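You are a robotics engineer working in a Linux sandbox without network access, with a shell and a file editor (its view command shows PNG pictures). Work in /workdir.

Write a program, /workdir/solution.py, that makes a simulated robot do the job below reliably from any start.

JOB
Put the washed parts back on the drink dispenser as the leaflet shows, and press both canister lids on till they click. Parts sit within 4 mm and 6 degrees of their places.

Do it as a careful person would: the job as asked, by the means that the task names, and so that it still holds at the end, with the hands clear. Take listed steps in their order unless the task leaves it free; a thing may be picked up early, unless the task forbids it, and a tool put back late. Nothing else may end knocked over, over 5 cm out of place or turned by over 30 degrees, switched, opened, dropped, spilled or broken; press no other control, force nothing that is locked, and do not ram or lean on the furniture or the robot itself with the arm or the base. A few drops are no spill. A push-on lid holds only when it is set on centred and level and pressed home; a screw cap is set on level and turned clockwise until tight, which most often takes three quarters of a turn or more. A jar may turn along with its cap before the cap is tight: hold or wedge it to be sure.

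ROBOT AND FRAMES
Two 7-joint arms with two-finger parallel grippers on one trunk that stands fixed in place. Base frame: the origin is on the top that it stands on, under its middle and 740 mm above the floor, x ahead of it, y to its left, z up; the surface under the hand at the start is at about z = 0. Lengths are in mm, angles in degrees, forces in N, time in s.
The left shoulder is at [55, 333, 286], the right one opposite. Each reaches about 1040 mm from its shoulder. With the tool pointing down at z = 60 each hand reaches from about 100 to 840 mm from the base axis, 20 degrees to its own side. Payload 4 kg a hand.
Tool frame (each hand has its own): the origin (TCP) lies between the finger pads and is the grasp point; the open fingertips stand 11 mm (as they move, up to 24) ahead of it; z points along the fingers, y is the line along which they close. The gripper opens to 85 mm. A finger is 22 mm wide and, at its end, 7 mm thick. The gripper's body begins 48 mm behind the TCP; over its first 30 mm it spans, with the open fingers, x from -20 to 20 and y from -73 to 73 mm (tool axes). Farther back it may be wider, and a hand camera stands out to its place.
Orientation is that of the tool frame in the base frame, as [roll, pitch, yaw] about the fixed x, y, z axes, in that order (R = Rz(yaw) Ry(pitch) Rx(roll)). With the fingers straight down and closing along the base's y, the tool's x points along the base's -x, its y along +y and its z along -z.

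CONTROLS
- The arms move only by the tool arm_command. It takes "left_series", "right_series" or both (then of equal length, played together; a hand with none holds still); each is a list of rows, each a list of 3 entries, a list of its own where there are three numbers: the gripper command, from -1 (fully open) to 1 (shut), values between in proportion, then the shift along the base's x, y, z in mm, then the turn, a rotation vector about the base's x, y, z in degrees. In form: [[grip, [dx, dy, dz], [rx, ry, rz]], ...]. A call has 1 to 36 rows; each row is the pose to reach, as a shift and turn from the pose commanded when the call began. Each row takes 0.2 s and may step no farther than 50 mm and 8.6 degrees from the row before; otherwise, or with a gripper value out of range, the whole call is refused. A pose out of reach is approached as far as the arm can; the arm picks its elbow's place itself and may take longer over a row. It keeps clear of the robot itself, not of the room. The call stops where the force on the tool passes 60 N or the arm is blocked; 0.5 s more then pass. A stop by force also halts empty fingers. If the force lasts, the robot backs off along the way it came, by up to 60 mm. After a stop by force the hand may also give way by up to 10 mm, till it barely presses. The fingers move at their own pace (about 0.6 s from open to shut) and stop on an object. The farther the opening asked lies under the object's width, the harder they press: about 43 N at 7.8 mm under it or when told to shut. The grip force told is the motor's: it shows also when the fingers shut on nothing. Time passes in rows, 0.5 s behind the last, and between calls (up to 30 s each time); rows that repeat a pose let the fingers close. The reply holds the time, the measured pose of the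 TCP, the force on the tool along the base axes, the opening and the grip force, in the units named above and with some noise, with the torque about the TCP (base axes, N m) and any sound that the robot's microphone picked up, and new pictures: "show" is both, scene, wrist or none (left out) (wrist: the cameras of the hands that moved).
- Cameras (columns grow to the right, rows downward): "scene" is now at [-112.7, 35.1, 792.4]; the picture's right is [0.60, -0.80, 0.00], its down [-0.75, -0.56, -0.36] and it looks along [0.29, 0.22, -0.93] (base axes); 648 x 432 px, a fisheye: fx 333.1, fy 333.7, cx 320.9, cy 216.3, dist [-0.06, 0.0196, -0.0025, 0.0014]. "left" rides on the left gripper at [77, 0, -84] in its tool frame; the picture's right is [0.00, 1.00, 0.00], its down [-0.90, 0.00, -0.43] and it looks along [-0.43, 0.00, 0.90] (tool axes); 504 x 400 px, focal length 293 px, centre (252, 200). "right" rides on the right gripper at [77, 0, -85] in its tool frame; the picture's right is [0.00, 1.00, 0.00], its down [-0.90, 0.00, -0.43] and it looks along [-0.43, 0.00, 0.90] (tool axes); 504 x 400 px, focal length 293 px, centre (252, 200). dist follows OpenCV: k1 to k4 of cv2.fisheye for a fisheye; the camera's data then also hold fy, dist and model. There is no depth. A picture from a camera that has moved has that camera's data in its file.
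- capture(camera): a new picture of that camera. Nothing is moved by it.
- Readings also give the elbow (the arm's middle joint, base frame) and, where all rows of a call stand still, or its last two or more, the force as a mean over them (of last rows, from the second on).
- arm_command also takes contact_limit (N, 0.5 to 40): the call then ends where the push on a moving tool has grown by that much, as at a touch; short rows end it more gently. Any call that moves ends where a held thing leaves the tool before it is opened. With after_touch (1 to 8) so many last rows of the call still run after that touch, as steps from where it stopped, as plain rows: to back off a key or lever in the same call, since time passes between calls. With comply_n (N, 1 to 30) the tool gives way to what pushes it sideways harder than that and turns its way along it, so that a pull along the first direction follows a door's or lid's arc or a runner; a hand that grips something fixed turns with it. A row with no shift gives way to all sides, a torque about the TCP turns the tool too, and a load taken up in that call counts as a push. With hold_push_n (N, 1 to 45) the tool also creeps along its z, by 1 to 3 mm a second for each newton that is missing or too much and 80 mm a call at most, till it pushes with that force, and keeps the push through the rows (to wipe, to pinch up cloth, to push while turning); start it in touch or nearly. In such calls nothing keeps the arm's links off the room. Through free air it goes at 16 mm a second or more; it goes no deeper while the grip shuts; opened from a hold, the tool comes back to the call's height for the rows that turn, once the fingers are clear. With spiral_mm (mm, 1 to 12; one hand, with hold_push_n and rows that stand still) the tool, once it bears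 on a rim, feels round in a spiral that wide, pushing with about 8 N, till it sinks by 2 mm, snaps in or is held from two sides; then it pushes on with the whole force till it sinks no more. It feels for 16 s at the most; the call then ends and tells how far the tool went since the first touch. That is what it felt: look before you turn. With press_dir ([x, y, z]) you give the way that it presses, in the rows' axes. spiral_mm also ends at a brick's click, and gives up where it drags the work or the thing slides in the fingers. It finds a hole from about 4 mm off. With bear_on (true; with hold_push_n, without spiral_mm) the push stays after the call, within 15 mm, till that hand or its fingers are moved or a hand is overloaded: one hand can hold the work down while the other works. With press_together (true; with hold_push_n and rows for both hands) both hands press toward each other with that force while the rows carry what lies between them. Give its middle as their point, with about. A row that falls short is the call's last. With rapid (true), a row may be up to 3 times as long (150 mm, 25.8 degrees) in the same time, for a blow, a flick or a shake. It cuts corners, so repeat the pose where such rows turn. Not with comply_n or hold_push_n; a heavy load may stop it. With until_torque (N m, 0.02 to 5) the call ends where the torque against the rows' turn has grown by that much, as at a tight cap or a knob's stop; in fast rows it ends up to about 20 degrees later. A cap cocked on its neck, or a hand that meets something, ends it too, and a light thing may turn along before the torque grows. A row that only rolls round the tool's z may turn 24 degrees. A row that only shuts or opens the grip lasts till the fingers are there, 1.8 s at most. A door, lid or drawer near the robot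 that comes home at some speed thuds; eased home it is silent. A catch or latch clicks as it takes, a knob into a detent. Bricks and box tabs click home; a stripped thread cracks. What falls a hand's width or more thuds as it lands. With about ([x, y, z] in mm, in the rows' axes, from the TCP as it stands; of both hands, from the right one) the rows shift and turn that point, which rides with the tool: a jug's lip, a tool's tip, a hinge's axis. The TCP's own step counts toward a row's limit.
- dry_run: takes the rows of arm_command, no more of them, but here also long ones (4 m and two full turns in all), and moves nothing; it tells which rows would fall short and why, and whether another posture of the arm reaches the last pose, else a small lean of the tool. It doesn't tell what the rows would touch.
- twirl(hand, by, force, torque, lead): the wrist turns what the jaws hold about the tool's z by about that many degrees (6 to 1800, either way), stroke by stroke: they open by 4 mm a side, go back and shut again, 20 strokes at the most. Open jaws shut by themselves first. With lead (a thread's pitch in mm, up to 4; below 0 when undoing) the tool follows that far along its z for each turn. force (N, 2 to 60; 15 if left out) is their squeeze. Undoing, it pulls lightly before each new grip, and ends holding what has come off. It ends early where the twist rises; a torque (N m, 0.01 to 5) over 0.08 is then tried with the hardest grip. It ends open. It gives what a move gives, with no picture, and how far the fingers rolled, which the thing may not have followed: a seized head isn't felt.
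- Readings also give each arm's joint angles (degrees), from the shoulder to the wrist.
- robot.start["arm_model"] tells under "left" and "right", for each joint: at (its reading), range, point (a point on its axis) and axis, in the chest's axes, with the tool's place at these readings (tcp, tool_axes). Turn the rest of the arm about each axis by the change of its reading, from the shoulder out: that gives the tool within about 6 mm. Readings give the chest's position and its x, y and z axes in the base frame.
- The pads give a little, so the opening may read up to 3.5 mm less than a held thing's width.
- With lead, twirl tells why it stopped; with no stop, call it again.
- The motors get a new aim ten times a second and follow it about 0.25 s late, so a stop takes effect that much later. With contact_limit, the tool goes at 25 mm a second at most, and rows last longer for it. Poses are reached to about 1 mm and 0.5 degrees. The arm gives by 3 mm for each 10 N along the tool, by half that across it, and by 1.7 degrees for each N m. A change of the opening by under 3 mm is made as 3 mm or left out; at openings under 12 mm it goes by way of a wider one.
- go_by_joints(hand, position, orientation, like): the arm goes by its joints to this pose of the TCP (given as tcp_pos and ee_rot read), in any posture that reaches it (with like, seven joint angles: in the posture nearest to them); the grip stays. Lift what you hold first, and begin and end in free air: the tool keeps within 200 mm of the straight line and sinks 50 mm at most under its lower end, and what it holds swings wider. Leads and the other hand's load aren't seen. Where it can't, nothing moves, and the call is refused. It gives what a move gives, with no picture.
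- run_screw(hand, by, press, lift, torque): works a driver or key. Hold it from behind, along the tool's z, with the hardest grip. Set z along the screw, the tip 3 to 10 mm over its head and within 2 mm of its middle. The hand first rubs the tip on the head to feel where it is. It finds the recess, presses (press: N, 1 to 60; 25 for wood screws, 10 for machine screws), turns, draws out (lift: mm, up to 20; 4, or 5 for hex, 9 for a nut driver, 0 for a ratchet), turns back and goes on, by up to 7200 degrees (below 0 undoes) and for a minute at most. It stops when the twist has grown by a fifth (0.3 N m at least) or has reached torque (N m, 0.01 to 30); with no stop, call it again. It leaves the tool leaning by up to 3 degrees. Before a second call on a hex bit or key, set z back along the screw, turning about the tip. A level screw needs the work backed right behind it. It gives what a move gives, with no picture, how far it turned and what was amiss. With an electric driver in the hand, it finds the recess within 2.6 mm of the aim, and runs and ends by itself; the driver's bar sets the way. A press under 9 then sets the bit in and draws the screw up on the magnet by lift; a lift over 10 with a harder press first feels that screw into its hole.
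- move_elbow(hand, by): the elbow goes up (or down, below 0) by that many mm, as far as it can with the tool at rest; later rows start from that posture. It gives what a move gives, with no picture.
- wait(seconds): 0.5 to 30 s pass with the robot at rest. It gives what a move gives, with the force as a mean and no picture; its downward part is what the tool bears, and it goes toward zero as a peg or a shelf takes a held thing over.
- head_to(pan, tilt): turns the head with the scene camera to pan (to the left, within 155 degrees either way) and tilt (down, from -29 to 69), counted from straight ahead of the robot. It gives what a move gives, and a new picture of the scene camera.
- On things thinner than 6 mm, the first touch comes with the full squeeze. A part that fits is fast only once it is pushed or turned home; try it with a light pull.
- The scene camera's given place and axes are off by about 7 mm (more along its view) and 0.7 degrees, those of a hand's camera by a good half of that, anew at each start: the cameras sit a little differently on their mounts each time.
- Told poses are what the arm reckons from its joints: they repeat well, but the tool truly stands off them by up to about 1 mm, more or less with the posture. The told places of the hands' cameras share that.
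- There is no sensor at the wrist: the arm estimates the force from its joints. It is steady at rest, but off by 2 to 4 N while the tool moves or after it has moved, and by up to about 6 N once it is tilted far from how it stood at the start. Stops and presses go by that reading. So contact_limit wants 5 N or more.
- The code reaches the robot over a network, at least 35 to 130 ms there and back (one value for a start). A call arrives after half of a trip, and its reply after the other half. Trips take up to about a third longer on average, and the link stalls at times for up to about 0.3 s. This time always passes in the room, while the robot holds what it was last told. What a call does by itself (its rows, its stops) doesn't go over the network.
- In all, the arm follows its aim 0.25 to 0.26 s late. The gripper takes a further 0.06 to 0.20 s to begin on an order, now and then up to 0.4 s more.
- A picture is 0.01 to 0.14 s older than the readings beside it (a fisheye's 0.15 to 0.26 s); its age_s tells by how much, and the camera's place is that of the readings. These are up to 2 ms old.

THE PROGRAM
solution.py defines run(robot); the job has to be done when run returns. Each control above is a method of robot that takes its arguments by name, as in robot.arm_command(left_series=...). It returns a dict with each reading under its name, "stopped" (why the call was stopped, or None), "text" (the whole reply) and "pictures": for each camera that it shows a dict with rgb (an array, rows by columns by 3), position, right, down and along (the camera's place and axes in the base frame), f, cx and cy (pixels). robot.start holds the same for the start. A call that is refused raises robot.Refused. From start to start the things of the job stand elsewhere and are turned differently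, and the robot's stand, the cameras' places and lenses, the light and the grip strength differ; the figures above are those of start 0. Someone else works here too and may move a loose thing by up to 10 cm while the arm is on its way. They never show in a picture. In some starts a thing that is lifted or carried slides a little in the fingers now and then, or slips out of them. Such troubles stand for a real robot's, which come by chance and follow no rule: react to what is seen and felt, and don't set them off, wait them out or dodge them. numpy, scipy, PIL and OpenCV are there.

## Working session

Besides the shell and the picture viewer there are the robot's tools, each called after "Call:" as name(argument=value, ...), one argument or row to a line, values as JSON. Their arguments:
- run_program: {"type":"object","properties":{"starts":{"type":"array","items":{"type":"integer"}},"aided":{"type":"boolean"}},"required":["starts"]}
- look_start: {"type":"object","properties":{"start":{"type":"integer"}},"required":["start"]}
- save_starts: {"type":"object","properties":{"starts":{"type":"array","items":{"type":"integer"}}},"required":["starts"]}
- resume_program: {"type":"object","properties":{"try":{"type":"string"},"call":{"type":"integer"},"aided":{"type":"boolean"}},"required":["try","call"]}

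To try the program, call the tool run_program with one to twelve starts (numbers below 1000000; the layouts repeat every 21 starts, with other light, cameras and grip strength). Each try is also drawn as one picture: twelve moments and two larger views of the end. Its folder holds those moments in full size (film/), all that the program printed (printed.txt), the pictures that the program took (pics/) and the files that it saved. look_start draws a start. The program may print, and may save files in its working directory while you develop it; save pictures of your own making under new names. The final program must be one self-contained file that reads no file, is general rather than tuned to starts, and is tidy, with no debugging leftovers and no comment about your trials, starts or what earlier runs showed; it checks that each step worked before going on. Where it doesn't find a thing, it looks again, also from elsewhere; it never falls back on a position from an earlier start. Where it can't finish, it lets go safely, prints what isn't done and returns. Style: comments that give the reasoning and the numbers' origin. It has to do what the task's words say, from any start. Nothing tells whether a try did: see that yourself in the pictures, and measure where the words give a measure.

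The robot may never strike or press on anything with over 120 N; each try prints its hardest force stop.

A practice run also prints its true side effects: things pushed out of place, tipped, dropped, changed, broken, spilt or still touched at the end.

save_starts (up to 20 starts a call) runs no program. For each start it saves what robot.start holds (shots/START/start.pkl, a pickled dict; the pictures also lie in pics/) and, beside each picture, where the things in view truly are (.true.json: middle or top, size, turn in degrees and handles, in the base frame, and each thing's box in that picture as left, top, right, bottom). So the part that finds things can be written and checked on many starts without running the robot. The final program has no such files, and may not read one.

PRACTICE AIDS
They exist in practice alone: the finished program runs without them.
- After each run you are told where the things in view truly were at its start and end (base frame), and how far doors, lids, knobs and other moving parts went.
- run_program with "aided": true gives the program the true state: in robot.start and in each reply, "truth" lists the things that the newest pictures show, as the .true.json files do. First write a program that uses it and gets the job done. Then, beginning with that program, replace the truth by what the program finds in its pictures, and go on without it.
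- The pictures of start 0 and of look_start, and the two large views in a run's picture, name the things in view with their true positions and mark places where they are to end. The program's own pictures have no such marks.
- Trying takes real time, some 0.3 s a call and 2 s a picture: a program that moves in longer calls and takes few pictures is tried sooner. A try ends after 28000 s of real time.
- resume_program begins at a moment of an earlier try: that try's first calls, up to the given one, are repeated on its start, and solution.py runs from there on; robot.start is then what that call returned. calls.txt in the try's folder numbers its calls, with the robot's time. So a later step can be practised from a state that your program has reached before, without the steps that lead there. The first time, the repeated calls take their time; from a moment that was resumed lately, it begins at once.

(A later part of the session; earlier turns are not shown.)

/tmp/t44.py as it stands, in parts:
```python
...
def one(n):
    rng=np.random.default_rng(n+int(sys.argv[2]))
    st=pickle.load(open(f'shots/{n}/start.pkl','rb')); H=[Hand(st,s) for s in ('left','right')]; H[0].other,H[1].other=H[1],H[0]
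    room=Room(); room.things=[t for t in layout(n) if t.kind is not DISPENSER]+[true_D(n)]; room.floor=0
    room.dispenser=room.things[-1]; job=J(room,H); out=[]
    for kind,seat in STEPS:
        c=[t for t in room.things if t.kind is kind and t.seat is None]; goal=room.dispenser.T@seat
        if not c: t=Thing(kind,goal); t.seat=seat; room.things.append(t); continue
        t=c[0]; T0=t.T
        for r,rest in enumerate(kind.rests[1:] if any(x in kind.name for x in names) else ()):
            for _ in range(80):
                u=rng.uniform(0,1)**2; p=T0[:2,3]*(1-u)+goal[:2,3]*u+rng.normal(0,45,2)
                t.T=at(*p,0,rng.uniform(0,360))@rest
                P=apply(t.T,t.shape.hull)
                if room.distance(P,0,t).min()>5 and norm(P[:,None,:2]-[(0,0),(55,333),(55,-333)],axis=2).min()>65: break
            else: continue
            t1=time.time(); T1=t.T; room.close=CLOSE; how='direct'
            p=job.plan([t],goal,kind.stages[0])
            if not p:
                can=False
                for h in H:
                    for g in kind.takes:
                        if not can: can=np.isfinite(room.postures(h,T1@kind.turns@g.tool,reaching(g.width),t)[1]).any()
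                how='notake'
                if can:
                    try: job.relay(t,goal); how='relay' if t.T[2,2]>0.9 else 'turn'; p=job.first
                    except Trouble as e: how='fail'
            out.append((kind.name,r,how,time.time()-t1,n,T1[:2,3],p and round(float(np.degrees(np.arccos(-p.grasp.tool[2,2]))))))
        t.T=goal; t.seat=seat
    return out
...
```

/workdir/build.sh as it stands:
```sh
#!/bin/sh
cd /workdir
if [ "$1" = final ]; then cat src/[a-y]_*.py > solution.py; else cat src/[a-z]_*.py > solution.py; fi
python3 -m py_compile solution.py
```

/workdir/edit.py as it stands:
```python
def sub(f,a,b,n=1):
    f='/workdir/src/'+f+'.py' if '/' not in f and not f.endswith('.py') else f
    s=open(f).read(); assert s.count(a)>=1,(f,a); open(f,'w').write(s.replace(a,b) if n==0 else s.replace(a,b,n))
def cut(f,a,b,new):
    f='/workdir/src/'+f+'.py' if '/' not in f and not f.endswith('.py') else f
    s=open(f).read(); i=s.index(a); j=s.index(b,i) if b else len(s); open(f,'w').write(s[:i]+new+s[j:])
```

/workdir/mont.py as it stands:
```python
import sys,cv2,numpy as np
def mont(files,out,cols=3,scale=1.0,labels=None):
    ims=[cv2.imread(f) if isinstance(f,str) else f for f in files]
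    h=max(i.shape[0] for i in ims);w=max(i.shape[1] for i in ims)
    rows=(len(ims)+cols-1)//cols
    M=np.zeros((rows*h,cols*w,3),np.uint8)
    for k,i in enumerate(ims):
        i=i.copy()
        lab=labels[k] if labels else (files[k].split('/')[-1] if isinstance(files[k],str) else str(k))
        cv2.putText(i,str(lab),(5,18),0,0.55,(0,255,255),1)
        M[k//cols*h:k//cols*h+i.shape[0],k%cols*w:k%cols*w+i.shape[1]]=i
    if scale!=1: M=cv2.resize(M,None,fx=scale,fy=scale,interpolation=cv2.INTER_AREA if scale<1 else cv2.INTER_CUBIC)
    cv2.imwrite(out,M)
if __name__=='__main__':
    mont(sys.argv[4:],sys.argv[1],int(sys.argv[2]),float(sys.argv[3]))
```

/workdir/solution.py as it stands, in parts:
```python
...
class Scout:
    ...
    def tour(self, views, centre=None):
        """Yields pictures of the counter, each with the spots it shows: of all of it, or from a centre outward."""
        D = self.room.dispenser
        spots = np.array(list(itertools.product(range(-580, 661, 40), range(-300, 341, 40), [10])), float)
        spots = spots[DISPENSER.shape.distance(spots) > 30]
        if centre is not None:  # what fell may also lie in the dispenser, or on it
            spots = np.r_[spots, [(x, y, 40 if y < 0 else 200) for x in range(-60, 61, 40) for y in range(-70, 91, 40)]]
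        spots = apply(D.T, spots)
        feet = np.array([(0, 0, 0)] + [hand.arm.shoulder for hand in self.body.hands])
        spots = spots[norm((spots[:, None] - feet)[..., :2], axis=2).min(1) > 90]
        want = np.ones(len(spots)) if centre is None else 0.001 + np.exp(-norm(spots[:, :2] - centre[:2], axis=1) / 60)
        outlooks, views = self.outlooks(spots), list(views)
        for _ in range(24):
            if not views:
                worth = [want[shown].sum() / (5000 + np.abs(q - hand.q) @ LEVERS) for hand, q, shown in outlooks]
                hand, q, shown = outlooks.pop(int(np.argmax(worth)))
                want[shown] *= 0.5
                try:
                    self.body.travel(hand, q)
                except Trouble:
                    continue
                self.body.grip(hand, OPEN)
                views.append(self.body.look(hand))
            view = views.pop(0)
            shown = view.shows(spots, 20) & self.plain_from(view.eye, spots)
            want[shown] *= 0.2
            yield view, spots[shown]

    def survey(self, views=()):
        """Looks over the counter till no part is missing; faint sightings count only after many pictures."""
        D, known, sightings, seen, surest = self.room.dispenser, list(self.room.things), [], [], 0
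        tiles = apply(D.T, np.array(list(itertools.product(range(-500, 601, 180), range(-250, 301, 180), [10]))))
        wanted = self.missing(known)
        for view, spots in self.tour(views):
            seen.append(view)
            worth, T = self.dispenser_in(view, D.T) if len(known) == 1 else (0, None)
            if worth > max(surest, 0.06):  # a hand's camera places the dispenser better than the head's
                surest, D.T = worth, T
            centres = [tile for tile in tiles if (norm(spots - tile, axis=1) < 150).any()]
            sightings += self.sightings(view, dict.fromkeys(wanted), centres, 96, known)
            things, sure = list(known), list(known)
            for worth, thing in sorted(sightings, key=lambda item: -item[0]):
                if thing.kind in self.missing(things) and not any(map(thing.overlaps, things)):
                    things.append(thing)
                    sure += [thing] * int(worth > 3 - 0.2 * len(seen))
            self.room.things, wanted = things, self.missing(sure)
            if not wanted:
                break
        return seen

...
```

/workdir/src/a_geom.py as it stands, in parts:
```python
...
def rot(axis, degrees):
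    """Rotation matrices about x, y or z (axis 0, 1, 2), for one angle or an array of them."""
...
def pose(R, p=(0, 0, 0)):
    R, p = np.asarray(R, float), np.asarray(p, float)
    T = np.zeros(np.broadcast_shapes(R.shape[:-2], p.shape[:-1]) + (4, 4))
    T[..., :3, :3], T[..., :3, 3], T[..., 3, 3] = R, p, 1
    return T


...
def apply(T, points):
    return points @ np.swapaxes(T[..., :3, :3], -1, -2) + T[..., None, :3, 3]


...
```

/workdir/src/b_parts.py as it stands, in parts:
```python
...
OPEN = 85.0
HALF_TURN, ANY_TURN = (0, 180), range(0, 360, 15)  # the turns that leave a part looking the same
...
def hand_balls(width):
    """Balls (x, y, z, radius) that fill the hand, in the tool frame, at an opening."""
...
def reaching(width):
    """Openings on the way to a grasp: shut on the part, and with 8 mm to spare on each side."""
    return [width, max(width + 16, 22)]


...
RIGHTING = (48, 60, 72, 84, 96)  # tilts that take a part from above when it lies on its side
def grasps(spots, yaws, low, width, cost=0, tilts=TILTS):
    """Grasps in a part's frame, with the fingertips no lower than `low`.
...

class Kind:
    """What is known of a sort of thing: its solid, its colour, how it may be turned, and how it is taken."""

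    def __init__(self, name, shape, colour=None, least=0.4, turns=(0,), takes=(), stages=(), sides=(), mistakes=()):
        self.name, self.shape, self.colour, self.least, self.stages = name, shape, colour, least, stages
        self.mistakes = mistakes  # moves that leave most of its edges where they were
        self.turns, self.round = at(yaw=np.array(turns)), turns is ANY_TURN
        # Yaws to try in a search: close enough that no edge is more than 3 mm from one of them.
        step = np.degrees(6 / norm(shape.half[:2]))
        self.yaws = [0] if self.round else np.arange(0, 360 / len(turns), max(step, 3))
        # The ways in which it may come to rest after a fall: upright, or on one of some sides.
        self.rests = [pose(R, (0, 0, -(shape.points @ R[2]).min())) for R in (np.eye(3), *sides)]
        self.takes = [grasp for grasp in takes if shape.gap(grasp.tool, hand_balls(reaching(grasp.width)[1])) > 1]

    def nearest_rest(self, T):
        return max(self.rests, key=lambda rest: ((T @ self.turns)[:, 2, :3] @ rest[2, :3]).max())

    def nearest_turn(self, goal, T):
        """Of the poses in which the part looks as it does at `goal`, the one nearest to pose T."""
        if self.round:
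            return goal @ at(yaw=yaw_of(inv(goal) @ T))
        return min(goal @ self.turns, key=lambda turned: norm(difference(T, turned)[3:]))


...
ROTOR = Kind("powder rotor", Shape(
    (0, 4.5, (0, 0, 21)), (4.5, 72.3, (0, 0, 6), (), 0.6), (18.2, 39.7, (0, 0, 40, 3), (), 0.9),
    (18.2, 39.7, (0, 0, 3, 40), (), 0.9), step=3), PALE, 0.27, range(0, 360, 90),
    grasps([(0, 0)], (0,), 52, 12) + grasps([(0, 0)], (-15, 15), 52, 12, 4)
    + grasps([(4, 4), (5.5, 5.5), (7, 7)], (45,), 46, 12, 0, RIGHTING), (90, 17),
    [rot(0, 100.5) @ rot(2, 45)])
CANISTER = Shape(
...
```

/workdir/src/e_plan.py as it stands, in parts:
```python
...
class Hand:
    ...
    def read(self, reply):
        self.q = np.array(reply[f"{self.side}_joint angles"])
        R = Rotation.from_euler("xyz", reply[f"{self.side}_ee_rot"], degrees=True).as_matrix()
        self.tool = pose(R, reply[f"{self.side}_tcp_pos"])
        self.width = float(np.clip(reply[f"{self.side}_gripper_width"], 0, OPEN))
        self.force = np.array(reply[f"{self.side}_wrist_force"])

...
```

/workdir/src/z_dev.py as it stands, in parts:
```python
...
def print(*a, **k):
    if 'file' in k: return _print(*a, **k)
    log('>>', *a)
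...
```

View /workdir/v/t67.png

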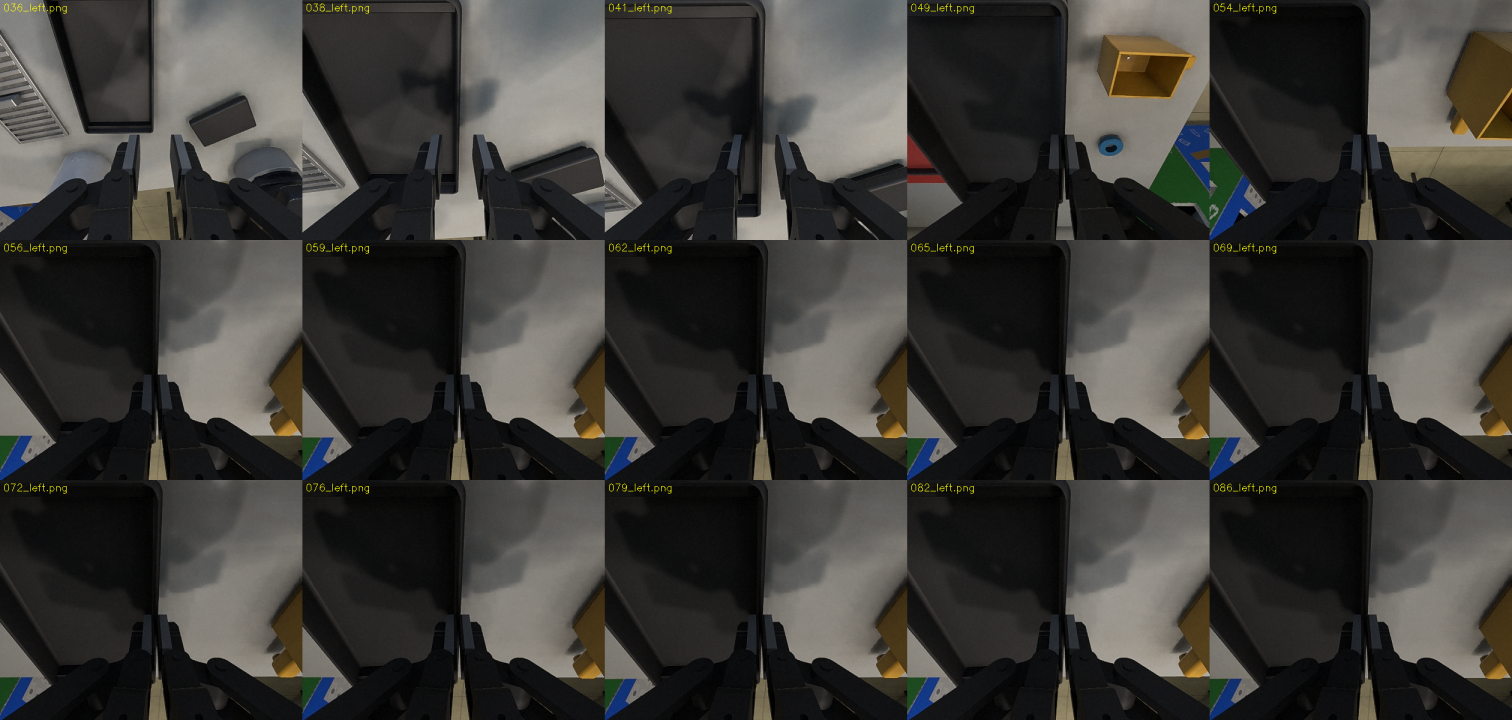

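```bash
cd /workdir && python3 - <<'E'
from edit import *
sub('g_find','range(-580, 661, 40), range(-300, 341, 40)','range(-620, 661, 40), range(-300, 341, 40)')
sub('g_find','range(-500, 601, 180), range(-250, 301, 180)','range(-545, 601, 187), range(-250, 321, 187)')
E
./build.sh final && awk 'length>120{print FILENAME": "FNR}' solution.py; cp solution.py keep/final_v3.py
```

```text
(no output)
```

Call:
run_program(
  starts=[144,145,146,147,148,149,150,151,152,153,158,162],
  aided=false,
)

```text
start 144: the program ran to its end; ended at 627 s after 346 calls; force stops 0; side effects: none; picture: runs/037_start144/film.png
truly, at the start (base frame, mm): drip pan middle [405.0, -138.0, 12.0], turned -73.0 degrees; cup grid middle [411.0, 49.0, 11.0], turned 178.0 degrees; bowl bridge middle [364.0, 144.0, 13.0], turned -178.0 degrees; steam hood middle [64.0, 566.0, 10.0], turned -141.0 degrees; cocoa canister middle [298.0, 516.0, 45.0], turned -121.0 degrees; powder rotor middle [590.0, 455.0, 37.0], turned 142.0 degrees; steam hood middle [366.0, 629.0, 10.0], turned 60.0 degrees; malt canister middle [498.0, 668.0, 45.0], turned -144.0 degrees; powder rotor middle [507.0, 489.0, 37.0], turned 169.0 degrees; canister lid middle [218.0, 44.0, 10.0], turned 160.0 degrees; canister lid middle [214.0, -258.0, 10.0], turned -17.0 degrees; drink dispenser middle [320.0, 300.0, 87.0], turned -90.0 degrees; leaflet middle [615.0, -15.0, 133.0], turned -91.0 degrees
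truly, at the end (base frame, mm): drip pan middle [269.0, 300.0, 24.0], turned -90.0 degrees; cup grid middle [270.0, 301.0, 38.0], turned -90.0 degrees; bowl bridge middle [287.0, 301.0, 138.0], turned -90.0 degrees; mixing funnel middle [288.0, 346.0, 136.0], turned -42.0 degrees; steam hood middle [287.0, 256.0, 161.0], turned 143.0 degrees; cocoa canister middle [349.0, 345.0, 210.0], turned -90.0 degrees; mixing funnel middle [286.0, 255.0, 136.0], turned 121.0 degrees; steam hood middle [289.0, 346.0, 161.0], turned 45.0 degrees; malt canister middle [348.0, 256.0, 210.0], turned -90.0 degrees; canister lid middle [376.0, 345.0, 258.0], turned 90.0 degrees; canister lid middle [375.0, 256.0, 258.0], turned 90.0 degrees; drink dispenser middle [320.0, 300.0, 87.0], turned -90.0 degrees; leaflet middle [615.0, -15.0, 133.0], turned -91.0 degrees; leaflet middle [612.0, -750.0, 133.0], turned -90.0 degrees
the bowl bridge is not where it was
the bowl bridge is not where it was
All parts are in place.

start 145: the program ran to its end; ended at 783 s after 417 calls; force stops 0; side effects: none; picture: runs/037_start145/film.png
truly, at the start (base frame, mm): drip pan middle [188.0, 184.0, 12.0], turned 15.0 degrees; cup grid middle [262.0, 339.0, 11.0], turned 1.0 degrees; bowl bridge middle [112.0, 511.0, 13.0], turned 88.0 degrees; mixing funnel middle [527.0, 695.0, 23.0], turned 78.0 degrees; steam hood middle [241.0, 935.0, 10.0], turned -79.0 degrees; cocoa canister middle [533.0, 842.0, 45.0], turned 121.0 degrees; powder rotor middle [316.0, 1010.0, 37.0], turned 79.0 degrees; steam hood middle [106.0, 953.0, 10.0], turned -128.0 degrees; malt canister middle [278.0, 828.0, 45.0], turned 87.0 degrees; powder rotor middle [216.0, 738.0, 37.0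], turned -92.0 degrees; canister lid middle [468.0, 271.0, 10.0], turned -102.0 degrees; canister lid middle [237.0, 2.0, 10.0], turned 124.0 degrees; tiffin lid middle [365.0, -98.0, 10.0], turned -90.0 degrees; leaflet middle [686.0, 244.0, 133.0], turned -91.0 degrees
truly, at the end (base frame, mm): drip pan middle [268.0, 551.0, 24.0], turned -90.0 degrees; cup grid middle [270.0, 553.0, 38.0], turned 90.0 degrees; bowl bridge middle [286.0, 550.0, 138.0], turned 90.0 degrees; mixing funnel middle [287.0, 596.0, 136.0], turned 93.0 degrees; steam hood middle [287.0, 505.0, 161.0], turned -154.0 degrees; cocoa canister middle [348.0, 595.0, 210.0], turned -90.0 degrees; mixing funnel middle [286.0, 505.0, 136.0], turned 71.0 degrees; steam hood middle [287.0, 597.0, 161.0], turned -168.0 degrees; malt canister middle [348.0, 505.0, 210.0], turned -90.0 degrees; canister lid middle [374.0, 505.0, 259.0], turned -90.0 degrees; canister lid middle [375.0, 595.0, 258.0], turned -90.0 degrees; drink dispenser middle [320.0, 550.0, 87.0], turned -90.0 degrees; leaflet middle [686.0, 244.0, 133.0], turned -91.0 degrees
the steam hood is not where it was
the steam hood is not where it was
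the steam hood slipped out
All parts are in place.

start 146: the program ran to its end; ended at 849 s after 456 calls; force stops 0; side effects: none; picture: runs/037_start146/film.png
truly, at the start (base frame, mm): drip pan middle [209.0, -88.0, 12.0], turned -5.0 degrees; cup grid middle [150.0, 38.0, 11.0], turned 0.0 degrees; bowl bridge middle [258.0, 141.0, 13.0], turned 1.0 degrees; mixing funnel middle [19.0, 595.0, 23.0], turned 150.0 degrees; steam hood middle [446.0, 745.0, 10.0], turned 108.0 degrees; cocoa canister middle [87.0, 474.0, 45.0], turned 96.0 degrees; powder rotor middle [478.0, 397.0, 37.0], turned -34.0 degrees; mixing funnel middle [283.0, 734.0, 23.0], turned 148.0 degrees; steam hood middle [311.0, 848.0, 10.0], turned 140.0 degrees; malt canister middle [302.0, 516.0, 45.0], turned -42.0 degrees; powder rotor middle [175.0, 639.0, 37.0], turned 2.0 degrees; canister lid middle [386.0, -167.0, 10.0], turned 4.0 degrees; canister lid middle [19.0, -199.0, 10.0], turned 84.0 degrees; leaflet middle [564.0, 65.0, 133.0], turned -92.0 degrees; drink dispenser middle [270.0, 300.0, 87.0], turned -90.0 degrees
truly, at the end (base frame, mm): drip pan middle [221.0, 299.0, 24.0], turned -90.0 degrees; cup grid middle [221.0, 299.0, 38.0], turned 90.0 degrees; bowl bridge middle [238.0, 299.0, 138.0], turned 90.0 degrees; mixing funnel middle [239.0, 254.0, 136.0], turned 14.0 degrees; steam hood middle [239.0, 345.0, 161.0], turned 49.0 degrees; cocoa canister middle [300.0, 345.0, 210.0], turned -90.0 degrees; mixing funnel middle [238.0, 344.0, 136.0], turned 88.0 degrees; steam hood middle [240.0, 254.0, 161.0], turned 95.0 degrees; malt canister middle [299.0, 254.0, 210.0], turned -90.0 degrees; canister lid middle [326.0,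 254.0, 258.0], turned 90.0 degrees; canister lid middle [327.0, 345.0, 258.0], turned 90.0 degrees; leaflet middle [564.0, 65.0, 133.0], turned -92.0 degrees; drink dispenser middle [270.0, 300.0, 87.0], turned -90.0 degrees; tiffin carrier middle [213.0, -750.0, 83.0], turned -90.0 degrees; tiffin lid middle [213.0, -918.0, 10.0], turned -90.0 degrees
the drip pan is not where it was
the drip pan is not where it was
the cup grid does not sit in its place
the cup grid could not be set down
All parts are in place.

start 147: the program ran to its end; ended at 629 s after 334 calls; force stops 0; side effects: none; picture: runs/037_start147/film.png
truly, at the start (base frame, mm): drip pan middle [199.0, -92.0, 12.0], turned 12.0 degrees; cup grid middle [376.0, -175.0, 11.0], turned -105.0 degrees; bowl bridge middle [435.0, 66.0, 13.0], turned 101.0 degrees; mixing funnel middle [475.0, 389.0, 23.0], turned -139.0 degrees; steam hood middle [229.0, 833.0, 10.0], turned -103.0 degrees; cocoa canister middle [366.0, 490.0, 45.0], turned 93.0 degrees; powder rotor middle [349.0, 664.0, 37.0], turned 2.0 degrees; mixing funnel middle [121.0, 616.0, 23.0], turned -30.0 degrees; steam hood middle [258.0, 656.0, 10.0], turned -124.0 degrees; malt canister middle [185.0, 498.0, 45.0], turned -52.0 degrees; powder rotor middle [407.0, 593.0, 37.0], turned 117.0 degrees; canister lid middle [165.0, 101.0, 10.0], turned -37.0 degrees; canister lid middle [189.0, -250.0, 10.0], turned 43.0 degrees; leaflet middle [625.0, 37.0, 133.0], turned -96.0 degrees; drink dispenser middle [270.0, 300.0, 87.0], turned -90.0 degrees
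truly, at the end (base frame, mm): drip pan middle [219.0, 301.0, 24.0], turned -90.0 degrees; cup grid middle [220.0, 302.0, 38.0], turned 91.0 degrees; bowl bridge middle [237.0, 300.0, 138.0], turned 90.0 degrees; mixing funnel middle [237.0, 345.0, 136.0], turned -34.0 degrees; steam hood middle [239.0, 255.0, 161.0], turned -102.0 degrees; cocoa canister middle [299.0, 345.0, 210.0], turned -90.0 degrees; powder rotor middle [325.0, 256.0, 207.0], turned 0.0 degrees; mixing funnel middle [238.0, 255.0, 136.0], turned -150.0 degrees; steam hood middle [238.0, 346.0, 161.0], turned -169.0 degrees; malt canister middle [298.0, 256.0, 210.0], turned -90.0 degrees; canister lid middle [325.0, 256.0, 258.0], turned -90.0 degrees; canister lid middle [326.0, 344.0, 258.0], turned 90.0 degrees; drink dispenser middle [270.0, 300.0, 87.0], turned -90.0 degrees; leaflet middle [625.0, 37.0, 133.0], turned -96.0 degrees
All parts are in place.

start 148: the program ran to its end; ended at 774 s after 408 calls; force stops 0; side effects: none; picture: runs/037_start148/film.png
truly, at the start (base frame, mm): drip pan middle [913.0, 9.0, 12.0], turned 90.0 degrees; cup grid middle [725.0, -53.0, 11.0], turned 80.0 degrees; bowl bridge middle [605.0, -88.0, 13.0], turned 92.0 degrees; mixing funnel middle [162.0, 182.0, 23.0], turned 87.0 degrees; steam hood middle [113.0, -173.0, 10.0], turned 179.0 degrees; cocoa canister middle [280.0, -77.0, 45.0], turned -4.0 degrees; powder rotor middle [127.0, -71.0, 37.0], turned -85.0 degrees; mixing funnel middle [364.0, 126.0, 23.0], turned 106.0 degrees; steam hood middle [219.0, -318.0, 10.0], turned 150.0 degrees; malt canister middle [187.0, 37.0, 45.0], turned -179.0 degrees; powder rotor middle [-108.0, -225.0, 37.0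], turned -166.0 degrees; canister lid middle [658.0, -339.0, 10.0], turned -90.0 degrees; canister lid middle [804.0, -216.0, 10.0], turned 36.0 degrees; drink dispenser middle [450.0, -80.0, 87.0], turned 0.0 degrees
truly, at the end (base frame, mm): drip pan middle [450.0, -131.0, 24.0], turned -180.0 degrees; cup grid middle [450.0, -129.0, 38.0], turned -180.0 degrees; bowl bridge middle [450.0, -113.0, 138.0], turned 0.0 degrees; mixing funnel middle [406.0, -113.0, 136.0], turned 57.0 degrees; steam hood middle [496.0, -113.0, 161.0], turned -121.0 degrees; cocoa canister middle [406.0, -51.0, 210.0], turned 0.0 degrees; powder rotor middle [405.0, -24.0, 207.0], turned -91.0 degrees; mixing funnel middle [496.0, -113.0, 136.0], turned 77.0 degrees; steam hood middle [407.0, -112.0, 161.0], turned 180.0 degrees; malt canister middle [496.0, -53.0, 210.0], turned 0.0 degrees; powder rotor middle [496.0, -25.0, 207.0], turned -1.0 degrees; canister lid middle [406.0, -24.0, 258.0], turned -180.0 degrees; canister lid middle [496.0, -26.0, 258.0], turned 0.0 degrees; leaflet middle [763.0, 263.0, 133.0], turned -10.0 degrees; drink dispenser middle [450.0, -80.0, 87.0], turned 0.0 degrees
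All parts are in place.

start 149: the program ran to its end; ended at 672 s after 344 calls; force stops 0; side effects: none; picture: runs/037_start149/film.png
truly, at the start (base frame, mm): drip pan middle [203.0, -80.0, 12.0], turned -31.0 degrees; cup grid middle [190.0, 132.0, 11.0], turned 16.0 degrees; bowl bridge middle [452.0, 263.0, 13.0], turned -91.0 degrees; mixing funnel middle [406.0, 551.0, 23.0], turned -13.0 degrees; steam hood middle [-11.0, 677.0, 10.0], turned 98.0 degrees; cocoa canister middle [238.0, 522.0, 45.0], turned -81.0 degrees; powder rotor middle [495.0, 695.0, 37.0], turned 25.0 degrees; mixing funnel middle [185.0, 864.0, 23.0], turned 88.0 degrees; steam hood middle [-9.0, 412.0, 10.0], turned 83.0 degrees; malt canister middle [285.0, 641.0, 45.0], turned -103.0 degrees; powder rotor middle [360.0, 794.0, 37.0], turned 58.0 degrees; canister lid middle [456.0, 65.0, 10.0], turned 68.0 degrees; canister lid middle [371.0, -51.0, 10.0], turned 49.0 degrees; drink dispenser middle [270.0, 350.0, 87.0], turned -90.0 degrees; leaflet middle [644.0, 18.0, 133.0], turned -92.0 degrees
truly, at the end (base frame, mm): drip pan middle [220.0, 349.0, 24.0], turned 90.0 degrees; cup grid middle [221.0, 351.0, 38.0], turned 90.0 degrees; bowl bridge middle [237.0, 350.0, 138.0], turned -90.0 degrees; mixing funnel middle [238.0, 396.0, 136.0], turned -152.0 degrees; steam hood middle [239.0, 396.0, 161.0], turned 30.0 degrees; cocoa canister middle [299.0, 396.0, 210.0], turned -90.0 degrees; mixing funnel middle [238.0, 305.0, 136.0], turned 13.0 degrees; steam hood middle [239.0, 304.0, 161.0], turned -83.0 degrees; malt canister middle [299.0, 305.0, 210.0], turned -90.0 degrees; canister lid middle [326.0, 396.0, 258.0], turned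 90.0 degrees; canister lid middle [326.0, 305.0, 258.0], turned 90.0 degrees; drink dispenser middle [270.0, 350.0, 87.0], turned -90.0 degrees; leaflet middle [644.0, 18.0, 133.0], turned -92.0 degrees
the mixing funnel slipped out
All parts are in place.

start 150: the program ran to its end; ended at 636 s after 357 calls; force stops 0; side effects: none; picture: runs/037_start150/film.png
truly, at the start (base frame, mm): drip pan middle [303.0, 250.0, 12.0], turned 1.0 degrees; cup grid middle [330.0, 376.0, 11.0], turned -3.0 degrees; bowl bridge middle [302.0, 484.0, 13.0], turned 2.0 degrees; mixing funnel middle [275.0, 982.0, 23.0], turned 92.0 degrees; steam hood middle [177.0, 815.0, 10.0], turned 131.0 degrees; cocoa canister middle [302.0, 809.0, 45.0], turned -93.0 degrees; powder rotor middle [351.0, 984.0, 37.0], turned 125.0 degrees; mixing funnel middle [428.0, 1019.0, 23.0], turned -9.0 degrees; steam hood middle [91.0, 1029.0, 10.0], turned -79.0 degrees; malt canister middle [505.0, 888.0, 45.0], turned 56.0 degrees; powder rotor middle [156.0, 936.0, 37.0], turned 17.0 degrees; canister lid middle [486.0, 195.0, 10.0], turned -37.0 degrees; canister lid middle [111.0, 139.0, 10.0], turned -134.0 degrees; tiffin lid middle [365.0, 2.0, 10.0], turned -90.0 degrees; medium tiffin tin middle [263.0, -95.0, 24.0], turned -90.0 degrees; tiffin handle middle [358.0, -165.0, 21.0], turned -90.0 degrees
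truly, at the end (base frame, mm): drip pan middle [269.0, 650.0, 24.0], turned 90.0 degrees; cup grid middle [270.0, 650.0, 38.0], turned 90.0 degrees; bowl bridge middle [287.0, 651.0, 138.0], turned 90.0 degrees; cocoa canister middle [349.0, 696.0, 210.0], turned -90.0 degrees; mixing funnel middle [286.0, 605.0, 136.0], turned -10.0 degrees; steam hood middle [287.0, 606.0, 161.0], turned -138.0 degrees; malt canister middle [347.0, 606.0, 210.0], turned -90.0 degrees; canister lid middle [376.0, 696.0, 258.0], turned 90.0 degrees; canister lid middle [374.0, 606.0, 258.0], turned 90.0 degrees; medium tiffin tin middle [263.0, -95.0, 24.0], turned -90.0 degrees; tiffin handle middle [358.0, -165.0, 21.0], turned -90.0 degrees; drink dispenser middle [320.0, 650.0, 87.0], turned -90.0 degrees; tiffin lid middle [365.0, 2.0, 10.0], turned -90.0 degrees; deep tiffin tin middle [263.0, -232.0, 28.0], turned -90.0 degrees
the fingers did not close on the bowl bridge
All parts are in place.

start 151: the program ran to its end; ended at 795 s after 423 calls; force stops 0; side effects: none; picture: runs/037_start151/film.png
truly, at the start (base frame, mm): drip pan middle [250.0, 208.0, 12.0], turned 5.0 degrees; cup grid middle [298.0, 337.0, 11.0], turned -4.0 degrees; bowl bridge middle [259.0, 442.0, 13.0], turned -4.0 degrees; mixing funnel middle [317.0, 1074.0, 23.0], turned 105.0 degrees; steam hood middle [509.0, 914.0, 10.0], turned 147.0 degrees; cocoa canister middle [63.0, 835.0, 45.0], turned -156.0 degrees; powder rotor middle [234.0, 811.0, 37.0], turned -20.0 degrees; mixing funnel middle [267.0, 983.0, 23.0], turned -132.0 degrees; steam hood middle [485.0, 706.0, 10.0], turned 41.0 degrees; malt canister middle [37.0, 620.0, 45.0], turned 30.0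 degrees; powder rotor middle [124.0, 1123.0, 37.0], turned 156.0 degrees; canister lid middle [234.0, 89.0, 10.0], turned -93.0 degrees; canister lid middle [183.0, -26.0, 10.0], turned -80.0 degrees; drink dispenser middle [270.0, 600.0, 87.0], turned -90.0 degrees; leaflet middle [516.0, 374.0, 133.0], turned -91.0 degrees; tiffin lid middle [315.0, -48.0, 10.0], turned -90.0 degrees
truly, at the end (base frame, mm): drip pan middle [218.0, 600.0, 24.0], turned 90.0 degrees; cup grid middle [219.0, 601.0, 38.0], turned 90.0 degrees; bowl bridge middle [237.0, 601.0, 138.0], turned -90.0 degrees; mixing funnel middle [237.0, 556.0, 136.0], turned 166.0 degrees; steam hood middle [238.0, 557.0, 161.0], turned 117.0 degrees; cocoa canister middle [298.0, 646.0, 210.0], turned -90.0 degrees; mixing funnel middle [238.0, 646.0, 136.0], turned -133.0 degrees; steam hood middle [239.0, 646.0, 161.0], turned 86.0 degrees; malt canister middle [299.0, 556.0, 210.0], turned -90.0 degrees; canister lid middle [326.0, 556.0, 258.0], turned 90.0 degrees; canister lid middle [325.0, 646.0, 258.0], turned 90.0 degrees; leaflet middle [516.0, 374.0, 133.0], turned -91.0 degrees; drink dispenser middle [270.0, 600.0, 87.0], turned -90.0 degrees
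the bowl bridge is not where it was
the bowl bridge is not where it was
All parts are in place.

start 152: the program ran to its end; ended at 579 s after 328 calls; force stops 0; side effects: none; picture: runs/037_start152/film.png
truly, at the start (base frame, mm): drip pan middle [298.0, -50.0, 12.0], turned 0.0 degrees; cup grid middle [186.0, 75.0, 11.0], turned -9.0 degrees; bowl bridge middle [325.0, 190.0, 13.0], turned -1.0 degrees; mixing funnel middle [68.0, 753.0, 23.0], turned 140.0 degrees; steam hood middle [199.0, 733.0, 10.0], turned 98.0 degrees; cocoa canister middle [321.0, 522.0, 45.0], turned 91.0 degrees; powder rotor middle [395.0, 606.0, 37.0], turned -152.0 degrees; mixing funnel middle [510.0, 597.0, 23.0], turned -165.0 degrees; steam hood middle [292.0, 831.0, 10.0], turned -33.0 degrees; malt canister middle [233.0, 614.0, 45.0], turned -95.0 degrees; powder rotor middle [393.0, 711.0, 37.0], turned 171.0 degrees; canister lid middle [464.0, 63.0, 10.0], turned -125.0 degrees; canister lid middle [245.0, -184.0, 10.0], turned -132.0 degrees; drink dispenser middle [320.0, 350.0, 87.0], turned -90.0 degrees; leaflet middle [687.0, 69.0, 133.0], turned -96.0 degrees
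truly, at the end (base frame, mm): drip pan middle [270.0, 350.0, 24.0], turned 90.0 degrees; cup grid middle [270.0, 351.0, 38.0], turned 90.0 degrees; bowl bridge middle [287.0, 350.0, 138.0], turned 90.0 degrees; mixing funnel middle [288.0, 305.0, 136.0], turned 65.0 degrees; steam hood middle [288.0, 396.0, 161.0], turned 38.0 degrees; cocoa canister middle [348.0, 394.0, 210.0], turned -90.0 degrees; mixing funnel middle [288.0, 395.0, 136.0], turned -165.0 degrees; steam hood middle [289.0, 305.0, 161.0], turned -108.0 degrees; malt canister middle [350.0, 305.0, 210.0], turned -90.0 degrees; canister lid middle [377.0, 305.0, 258.0], turned -90.0 degrees; canister lid middle [375.0, 394.0, 259.0], turned -89.0 degrees; drink dispenser middle [320.0, 350.0, 87.0], turned -90.0 degrees; leaflet middle [687.0, 69.0, 133.0], turned -96.0 degrees
All parts are in place.

start 153: the program ran to its end; ended at 567 s after 293 calls; force stops 0; side effects: none; picture: runs/037_start153/film.png
truly, at the start (base frame, mm): drip pan middle [182.0, -30.0, 12.0], turned 8.0 degrees; cup grid middle [141.0, 139.0, 11.0], turned -138.0 degrees; bowl bridge middle [439.0, 23.0, 13.0], turned -85.0 degrees; mixing funnel middle [546.0, 670.0, 23.0], turned -69.0 degrees; steam hood middle [292.0, 683.0, 10.0], turned -44.0 degrees; cocoa canister middle [381.0, 554.0, 45.0], turned -80.0 degrees; powder rotor middle [550.0, 852.0, 37.0], turned -128.0 degrees; mixing funnel middle [280.0, 867.0, 23.0], turned 123.0 degrees; steam hood middle [232.0, 554.0, 10.0], turned 161.0 degrees; malt canister middle [127.0, 802.0, 45.0], turned -96.0 degrees; powder rotor middle [437.0, 743.0, 37.0], turned 80.0 degrees; canister lid middle [366.0, -174.0, 10.0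], turned 113.0 degrees; canister lid middle [78.0, -208.0, 10.0], turned 86.0 degrees; leaflet middle [649.0, 12.0, 133.0], turned -98.0 degrees; drink dispenser middle [320.0, 350.0, 87.0], turned -90.0 degrees
truly, at the end (base frame, mm): drip pan middle [270.0, 352.0, 24.0], turned 90.0 degrees; cup grid middle [270.0, 353.0, 38.0], turned -90.0 degrees; bowl bridge middle [287.0, 350.0, 138.0], turned -90.0 degrees; mixing funnel middle [287.0, 395.0, 136.0], turned -70.0 degrees; steam hood middle [287.0, 395.0, 161.0], turned -83.0 degrees; cocoa canister middle [349.0, 396.0, 210.0], turned -90.0 degrees; powder rotor middle [618.0, 900.0, 16.0], turned -35.0 degrees; mixing funnel middle [288.0, 305.0, 136.0], turned 78.0 degrees; steam hood middle [288.0, 305.0, 161.0], turned 86.0 degrees; malt canister middle [348.0, 306.0, 210.0], turned -90.0 degrees; canister lid middle [366.0, -174.0, 10.0], turned 113.0 degrees; canister lid middle [78.0, -208.0, 10.0], turned 86.0 degrees; leaflet middle [649.0, 12.0, 133.0], turned -98.0 degrees; drink dispenser middle [320.0, 350.0, 87.0], turned -90.0 degrees
the powder rotor slipped out
no grasp takes the powder rotor to its place
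no grasp takes the powder rotor to its place
no grasp takes the powder rotor to its place
no grasp takes the powder rotor to its place
no grasp takes the powder rotor to its place
no grasp takes the powder rotor to its place
no grasp takes the powder rotor to its place
no grasp takes the powder rotor to its place
no grasp takes the powder rotor to its place
no grasp takes the powder rotor to its place
no grasp takes the powder rotor to its place
Not done: powder rotor, canister lid, canister lid

start 158: the program ran to its end; ended at 749 s after 389 calls; force stops 0; side effects: none; picture: runs/037_start158/film.png
truly, at the start (base frame, mm): drip pan middle [235.0, 219.0, 12.0], turned -11.0 degrees; cup grid middle [227.0, 372.0, 11.0], turned 1.0 degrees; bowl bridge middle [345.0, 481.0, 13.0], turned -174.0 degrees; mixing funnel middle [598.0, 874.0, 23.0], turned -43.0 degrees; steam hood middle [107.0, 848.0, 10.0], turned -26.0 degrees; cocoa canister middle [306.0, 819.0, 45.0], turned -82.0 degrees; mixing funnel middle [257.0, 1020.0, 23.0], turned 64.0 degrees; malt canister middle [88.0, 651.0, 45.0], turned -92.0 degrees; powder rotor middle [461.0, 1110.0, 37.0], turned 91.0 degrees; canister lid middle [131.0, 81.0, 10.0], turned 22.0 degrees; canister lid middle [438.0, 318.0, 10.0], turned -26.0 degrees; tiffin lid middle [365.0, 2.0, 10.0], turned -90.0 degrees; drink dispenser middle [320.0, 650.0, 87.0], turned -90.0 degrees; medium tiffin tin middle [263.0, -95.0, 24.0], turned -90.0 degrees; tiffin handle middle [358.0, -165.0, 21.0], turned -90.0 degrees
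truly, at the end (base frame, mm): drip pan middle [269.0, 650.0, 24.0], turned 90.0 degrees; cup grid middle [269.0, 650.0, 38.0], turned 90.0 degrees; bowl bridge middle [288.0, 650.0, 138.0], turned 90.0 degrees; steam hood middle [288.0, 696.0, 161.0], turned -11.0 degrees; cocoa canister middle [349.0, 696.0, 210.0], turned -90.0 degrees; mixing funnel middle [288.0, 696.0, 136.0], turned 4.0 degrees; malt canister middle [348.0, 606.0, 210.0], turned -90.0 degrees; canister lid middle [375.0, 606.0, 259.0], turned 90.0 degrees; canister lid middle [376.0, 696.0, 258.0], turned 89.0 degrees; drink dispenser middle [320.0, 650.0, 87.0], turned -90.0 degrees; leaflet middle [632.0, 265.0, 133.0], turned -84.0 degrees; tiffin handle middle [358.0, -165.0, 21.0], turned -90.0 degrees; tiffin lid middle [365.0, 2.0, 10.0], turned -90.0 degrees; medium tiffin tin middle [263.0, -95.0, 24.0], turned -90.0 degrees; leaflet middle [612.0, -400.0, 133.0], turned -90.0 degrees; deep tiffin tin middle [263.0, -232.0, 28.0], turned -90.0 degrees
the powder rotor is not where it was
All parts are in place.

start 162: the program ran to its end; ended at 630 s after 345 calls; force stops 0; side effects: none; picture: runs/037_start162/film.png
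truly, at the start (base frame, mm): drip pan middle [447.0, 86.0, 12.0], turned -92.0 degrees; cup grid middle [293.0, 178.0, 11.0], turned 0.0 degrees; bowl bridge middle [342.0, 285.0, 13.0], turned 4.0 degrees; mixing funnel middle [172.0, 624.0, 23.0], turned -4.0 degrees; steam hood middle [140.0, 480.0, 10.0], turned -133.0 degrees; cocoa canister middle [511.0, 714.0, 45.0], turned -87.0 degrees; powder rotor middle [111.0, 809.0, 37.0], turned -144.0 degrees; steam hood middle [285.0, 984.0, 10.0], turned -9.0 degrees; malt canister middle [317.0, 736.0, 45.0], turned -128.0 degrees; powder rotor middle [407.0, 613.0, 37.0], turned 138.0 degrees; canister lid middle [163.0, 97.0, 10.0], turned 7.0 degrees; canister lid middle [425.0, -88.0, 10.0], turned -100.0 degrees; leaflet middle [641.0, 67.0, 133.0], turned -97.0 degrees; tiffin lid middle [365.0, -198.0, 10.0], turned -90.0 degrees
truly, at the end (base frame, mm): drip pan middle [269.0, 449.0, 24.0], turned -90.0 degrees; cup grid middle [270.0, 448.0, 38.0], turned 90.0 degrees; bowl bridge middle [287.0, 450.0, 138.0], turned 90.0 degrees; mixing funnel middle [288.0, 495.0, 136.0], turned -19.0 degrees; steam hood middle [288.0, 405.0, 161.0], turned 152.0 degrees; cocoa canister middle [349.0, 496.0, 210.0], turned -90.0 degrees; mixing funnel middle [287.0, 405.0, 136.0], turned 110.0 degrees; steam hood middle [288.0, 495.0, 161.0], turned -23.0 degrees; malt canister middle [348.0, 406.0, 210.0], turned -90.0 degrees; canister lid middle [375.0, 406.0, 258.0], turned -90.0 degrees; canister lid middle [376.0, 496.0, 258.0], turned 90.0 degrees; drink dispenser middle [320.0, 450.0, 87.0], turned -90.0 degrees; leaflet middle [641.0, 67.0, 133.0], turned -97.0 degrees
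All parts are in place.
```

View /workdir/runs/037_start153/film.png

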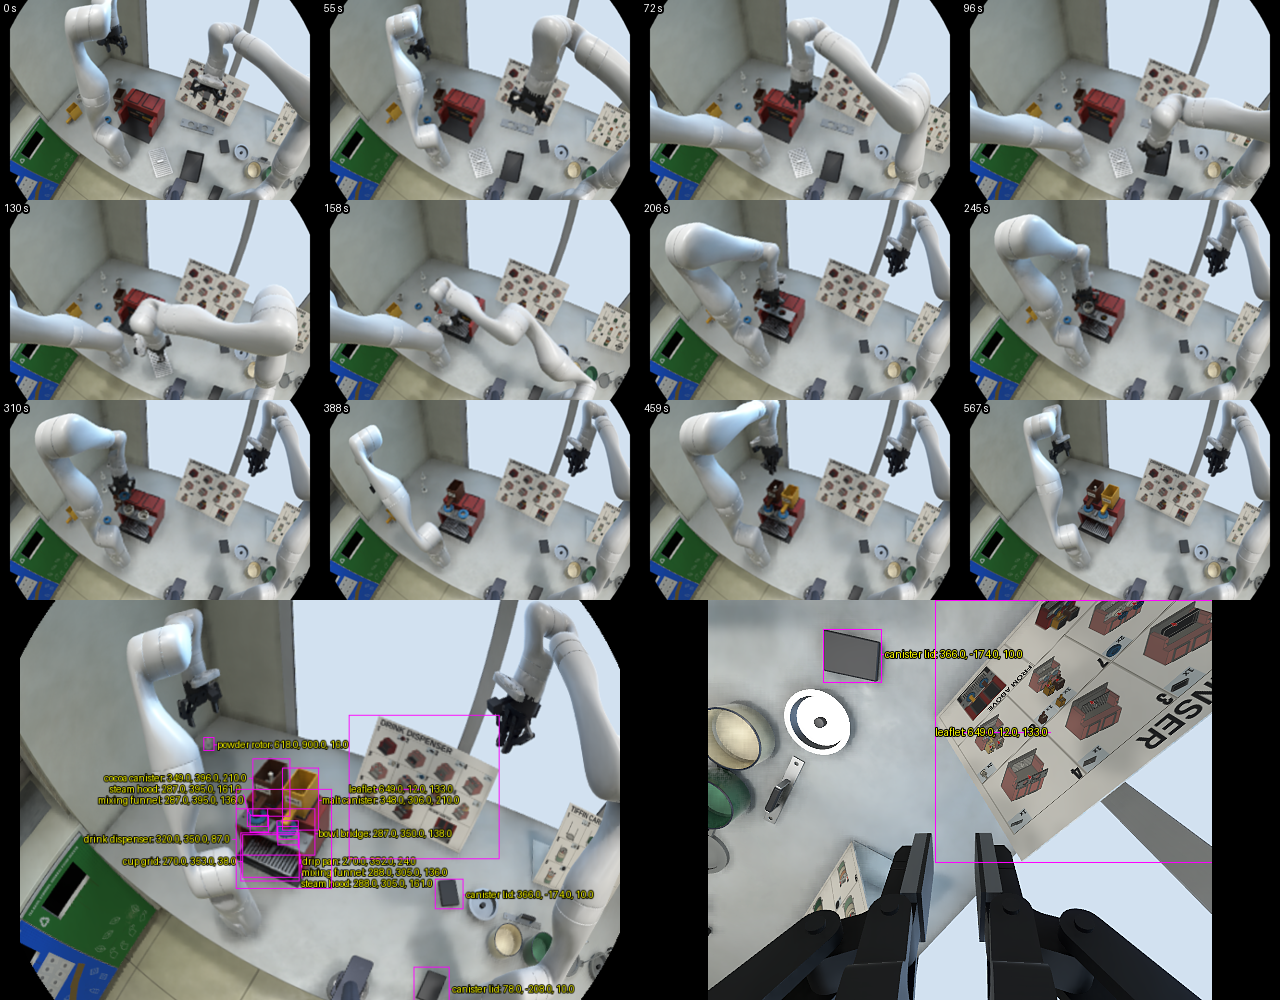

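```bash
cd /workdir && tail -n +41 /tmp/t44.py; time timeout 560 python3 /tmp/t44.py "range(21)" 0 rotor 2>&1 | tail -30
```

```text
from collections import Counter
for k in dict.fromkeys((r[0].split()[-1],r[1]) for r in R):
    S=[r for r in R if (r[0].split()[-1],r[1])==k]
    print(k,dict(Counter(r[2] for r in S)),'tilts',dict(Counter(r[6] for r in S)),'time',np.percentile([r[3] for r in S],[50,100]))
for r in R:
    if r[2] in ('fail','notake') or r[3]>60: print(r)
('rotor', 0) {'notake': 8, 'relay': 29, 'turn': 4} tilts {None: 8, 60: 17, 72: 8, 84: 4, 96: 4} time [ 2.3 62.1]
('powder rotor', 0, 'notake', 0.7006330490112305, 0, array([333.5, 563.4]), None)
('powder rotor', 0, 'notake', 0.5543382167816162, 5, array([399.9, 580.5]), None)
('powder rotor', 0, 'notake', 0.5167477130889893, 6, array([475.9, 553.6]), None)
('powder rotor', 0, 'notake', 0.1455683708190918, 8, array([161.7, 709.8]), None)
('powder rotor', 0, 'turn', 62.14538836479187, 9, array([285.2, 647.3]), 96)
('powder rotor', 0, 'notake', 0.2802853584289551, 11, array([ 520.8, 1158.3]), None)
('powder rotor', 0, 'notake', 0.28221774101257324, 12, array([358.6, 682.2]), None)
('powder rotor', 0, 'notake', 0.5570976734161377, 15, array([464.9, 605.4]), None)
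('powder rotor', 0, 'notake', 0.7269039154052734, 20, array([178.2, 533.6]), None)
real	1m26.611s
user	2m41.895s
sys	0m0.089s
```

```bash
cd /workdir && python3 - <<'E'
from edit import *
sub('b_parts','return [width, max(width + 16, 22)]','return [width, float(np.clip(width + 16, 22, OPEN))]')
sub('b_parts','''class Kind:''','''def in_frame(T, takes):
    """Grasps that were laid out in another frame, which has pose T in the part's."""
    return [grasp._replace(tool=T @ grasp.tool) for grasp in takes]


class Kind:''')
sub('b_parts','''    + grasps([(4, 4), (5.5, 5.5), (7, 7)], (45,), 46, 12, 0, RIGHTING), (90, 17),
    [rot(0, 100.5) @ rot(2, 45)])''','''    # On its side it is taken by the stem, or from end to end, so that the hand can lean either way.
    + grasps([(4, 4), (5.5, 5.5), (7, 7)], (45,), 46, 12, 0, RIGHTING)
    + in_frame(pose(rot(2, -45) @ rot(0, -90), (0, 0, 36.2)), grasps([(0, 0)], HALF_TURN, 0, 72.5, 30)),
    (90, 17), [rot(0, 100.5) @ rot(2, 45)])''')
E
python3 - <<'E'
import os; os.chdir('/workdir')
exec(open('dev.py').read())
R=ROTOR.rests[1]
for g in ROTOR.takes:
    if g.width>70:
        T=R@g.tool; B=hand_balls(g.width); print(T[:3,3],T[:3,2].round(2).tolist(),round((apply(T,B[:,:3])[:,2]-B[:,3]).min(),1),end=' | ')
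E
sed -i 's/^        for r,rest in enumerate(kind.rests\[1:\] if any/        for r,rest in enumerate(kind.rests[1:] if any/' /tmp/t44.py; time timeout 560 python3 /tmp/t44.py "range(21)" 0 rotor 2>&1 | tail -30
```

```text
[ -0.  -38.5  30.6] [-0.0, 0.18, -0.98] 7.9 | [ -1.  -38.8  32.5] [0.21, 0.18, -0.96] 8.4 | [  1.  -38.8  32.5] [-0.21, 0.18, -0.96] 8.4 | [ -1.9 -39.   33.7] [0.41, 0.17, -0.9] 8.8 | [  1.9 -39.   33.7] [-0.41, 0.17, -0.9] 8.8 | [ -2.8 -39.1  34. ] [0.59, 0.15, -0.8] 8.9 | [  2.8 -39.1  34. ] [-0.59, 0.15, -0.8] 8.9 | [ -3.5 -39.   33.5] [0.74, 0.12, -0.66] 8.9 | [  3.5 -39.   33.5] [-0.74, 0.12, -0.66] 8.9 | [ -0.  -38.5  30.6] [-0.0, 0.18, -0.98] 7.9 | [  1.  -38.8  32.5] [-0.21, 0.18, -0.96] 8.4 | [ -1.  -38.8  32.5] [0.21, 0.18, -0.96] 8.4 | [  1.9 -39.   33.7] [-0.41, 0.17, -0.9] 8.8 | [ -1.9 -39.   33.7] [0.41, 0.17, -0.9] 8.8 | [  2.8 -39.1  34. ] [-0.59, 0.15, -0.8] 8.9 | [ -2.8 -39.1  34. ] [0.59, 0.15, -0.8] 8.9 | [  3.5 -39.   33.5] [-0.74, 0.12, -0.66] 8.9 | [ -3.5 -39.   33.5] [0.74, 0.12, -0.66] 8.9 | ('rotor', 0) {'turn': 9, 'relay': 29, 'notake': 3} tilts {90: 9, 60: 17, 72: 8, 84: 4, None: 3} time [  3.8 107.9]
('powder rotor', 0, 'turn', 107.9368109703064, 9, array([285.2, 647.3]), 90)
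('powder rotor', 0, 'notake', 0.4204895496368408, 11, array([ 520.8, 1158.3]), None)
('powder rotor', 0, 'notake', 1.1827161312103271, 15, array([464.9, 605.4]), None)
('powder rotor', 0, 'notake', 1.285918951034546, 20, array([178.2, 533.6]), None)
real	3m28.806s
user	6m44.702s
sys	0m0.128s
```

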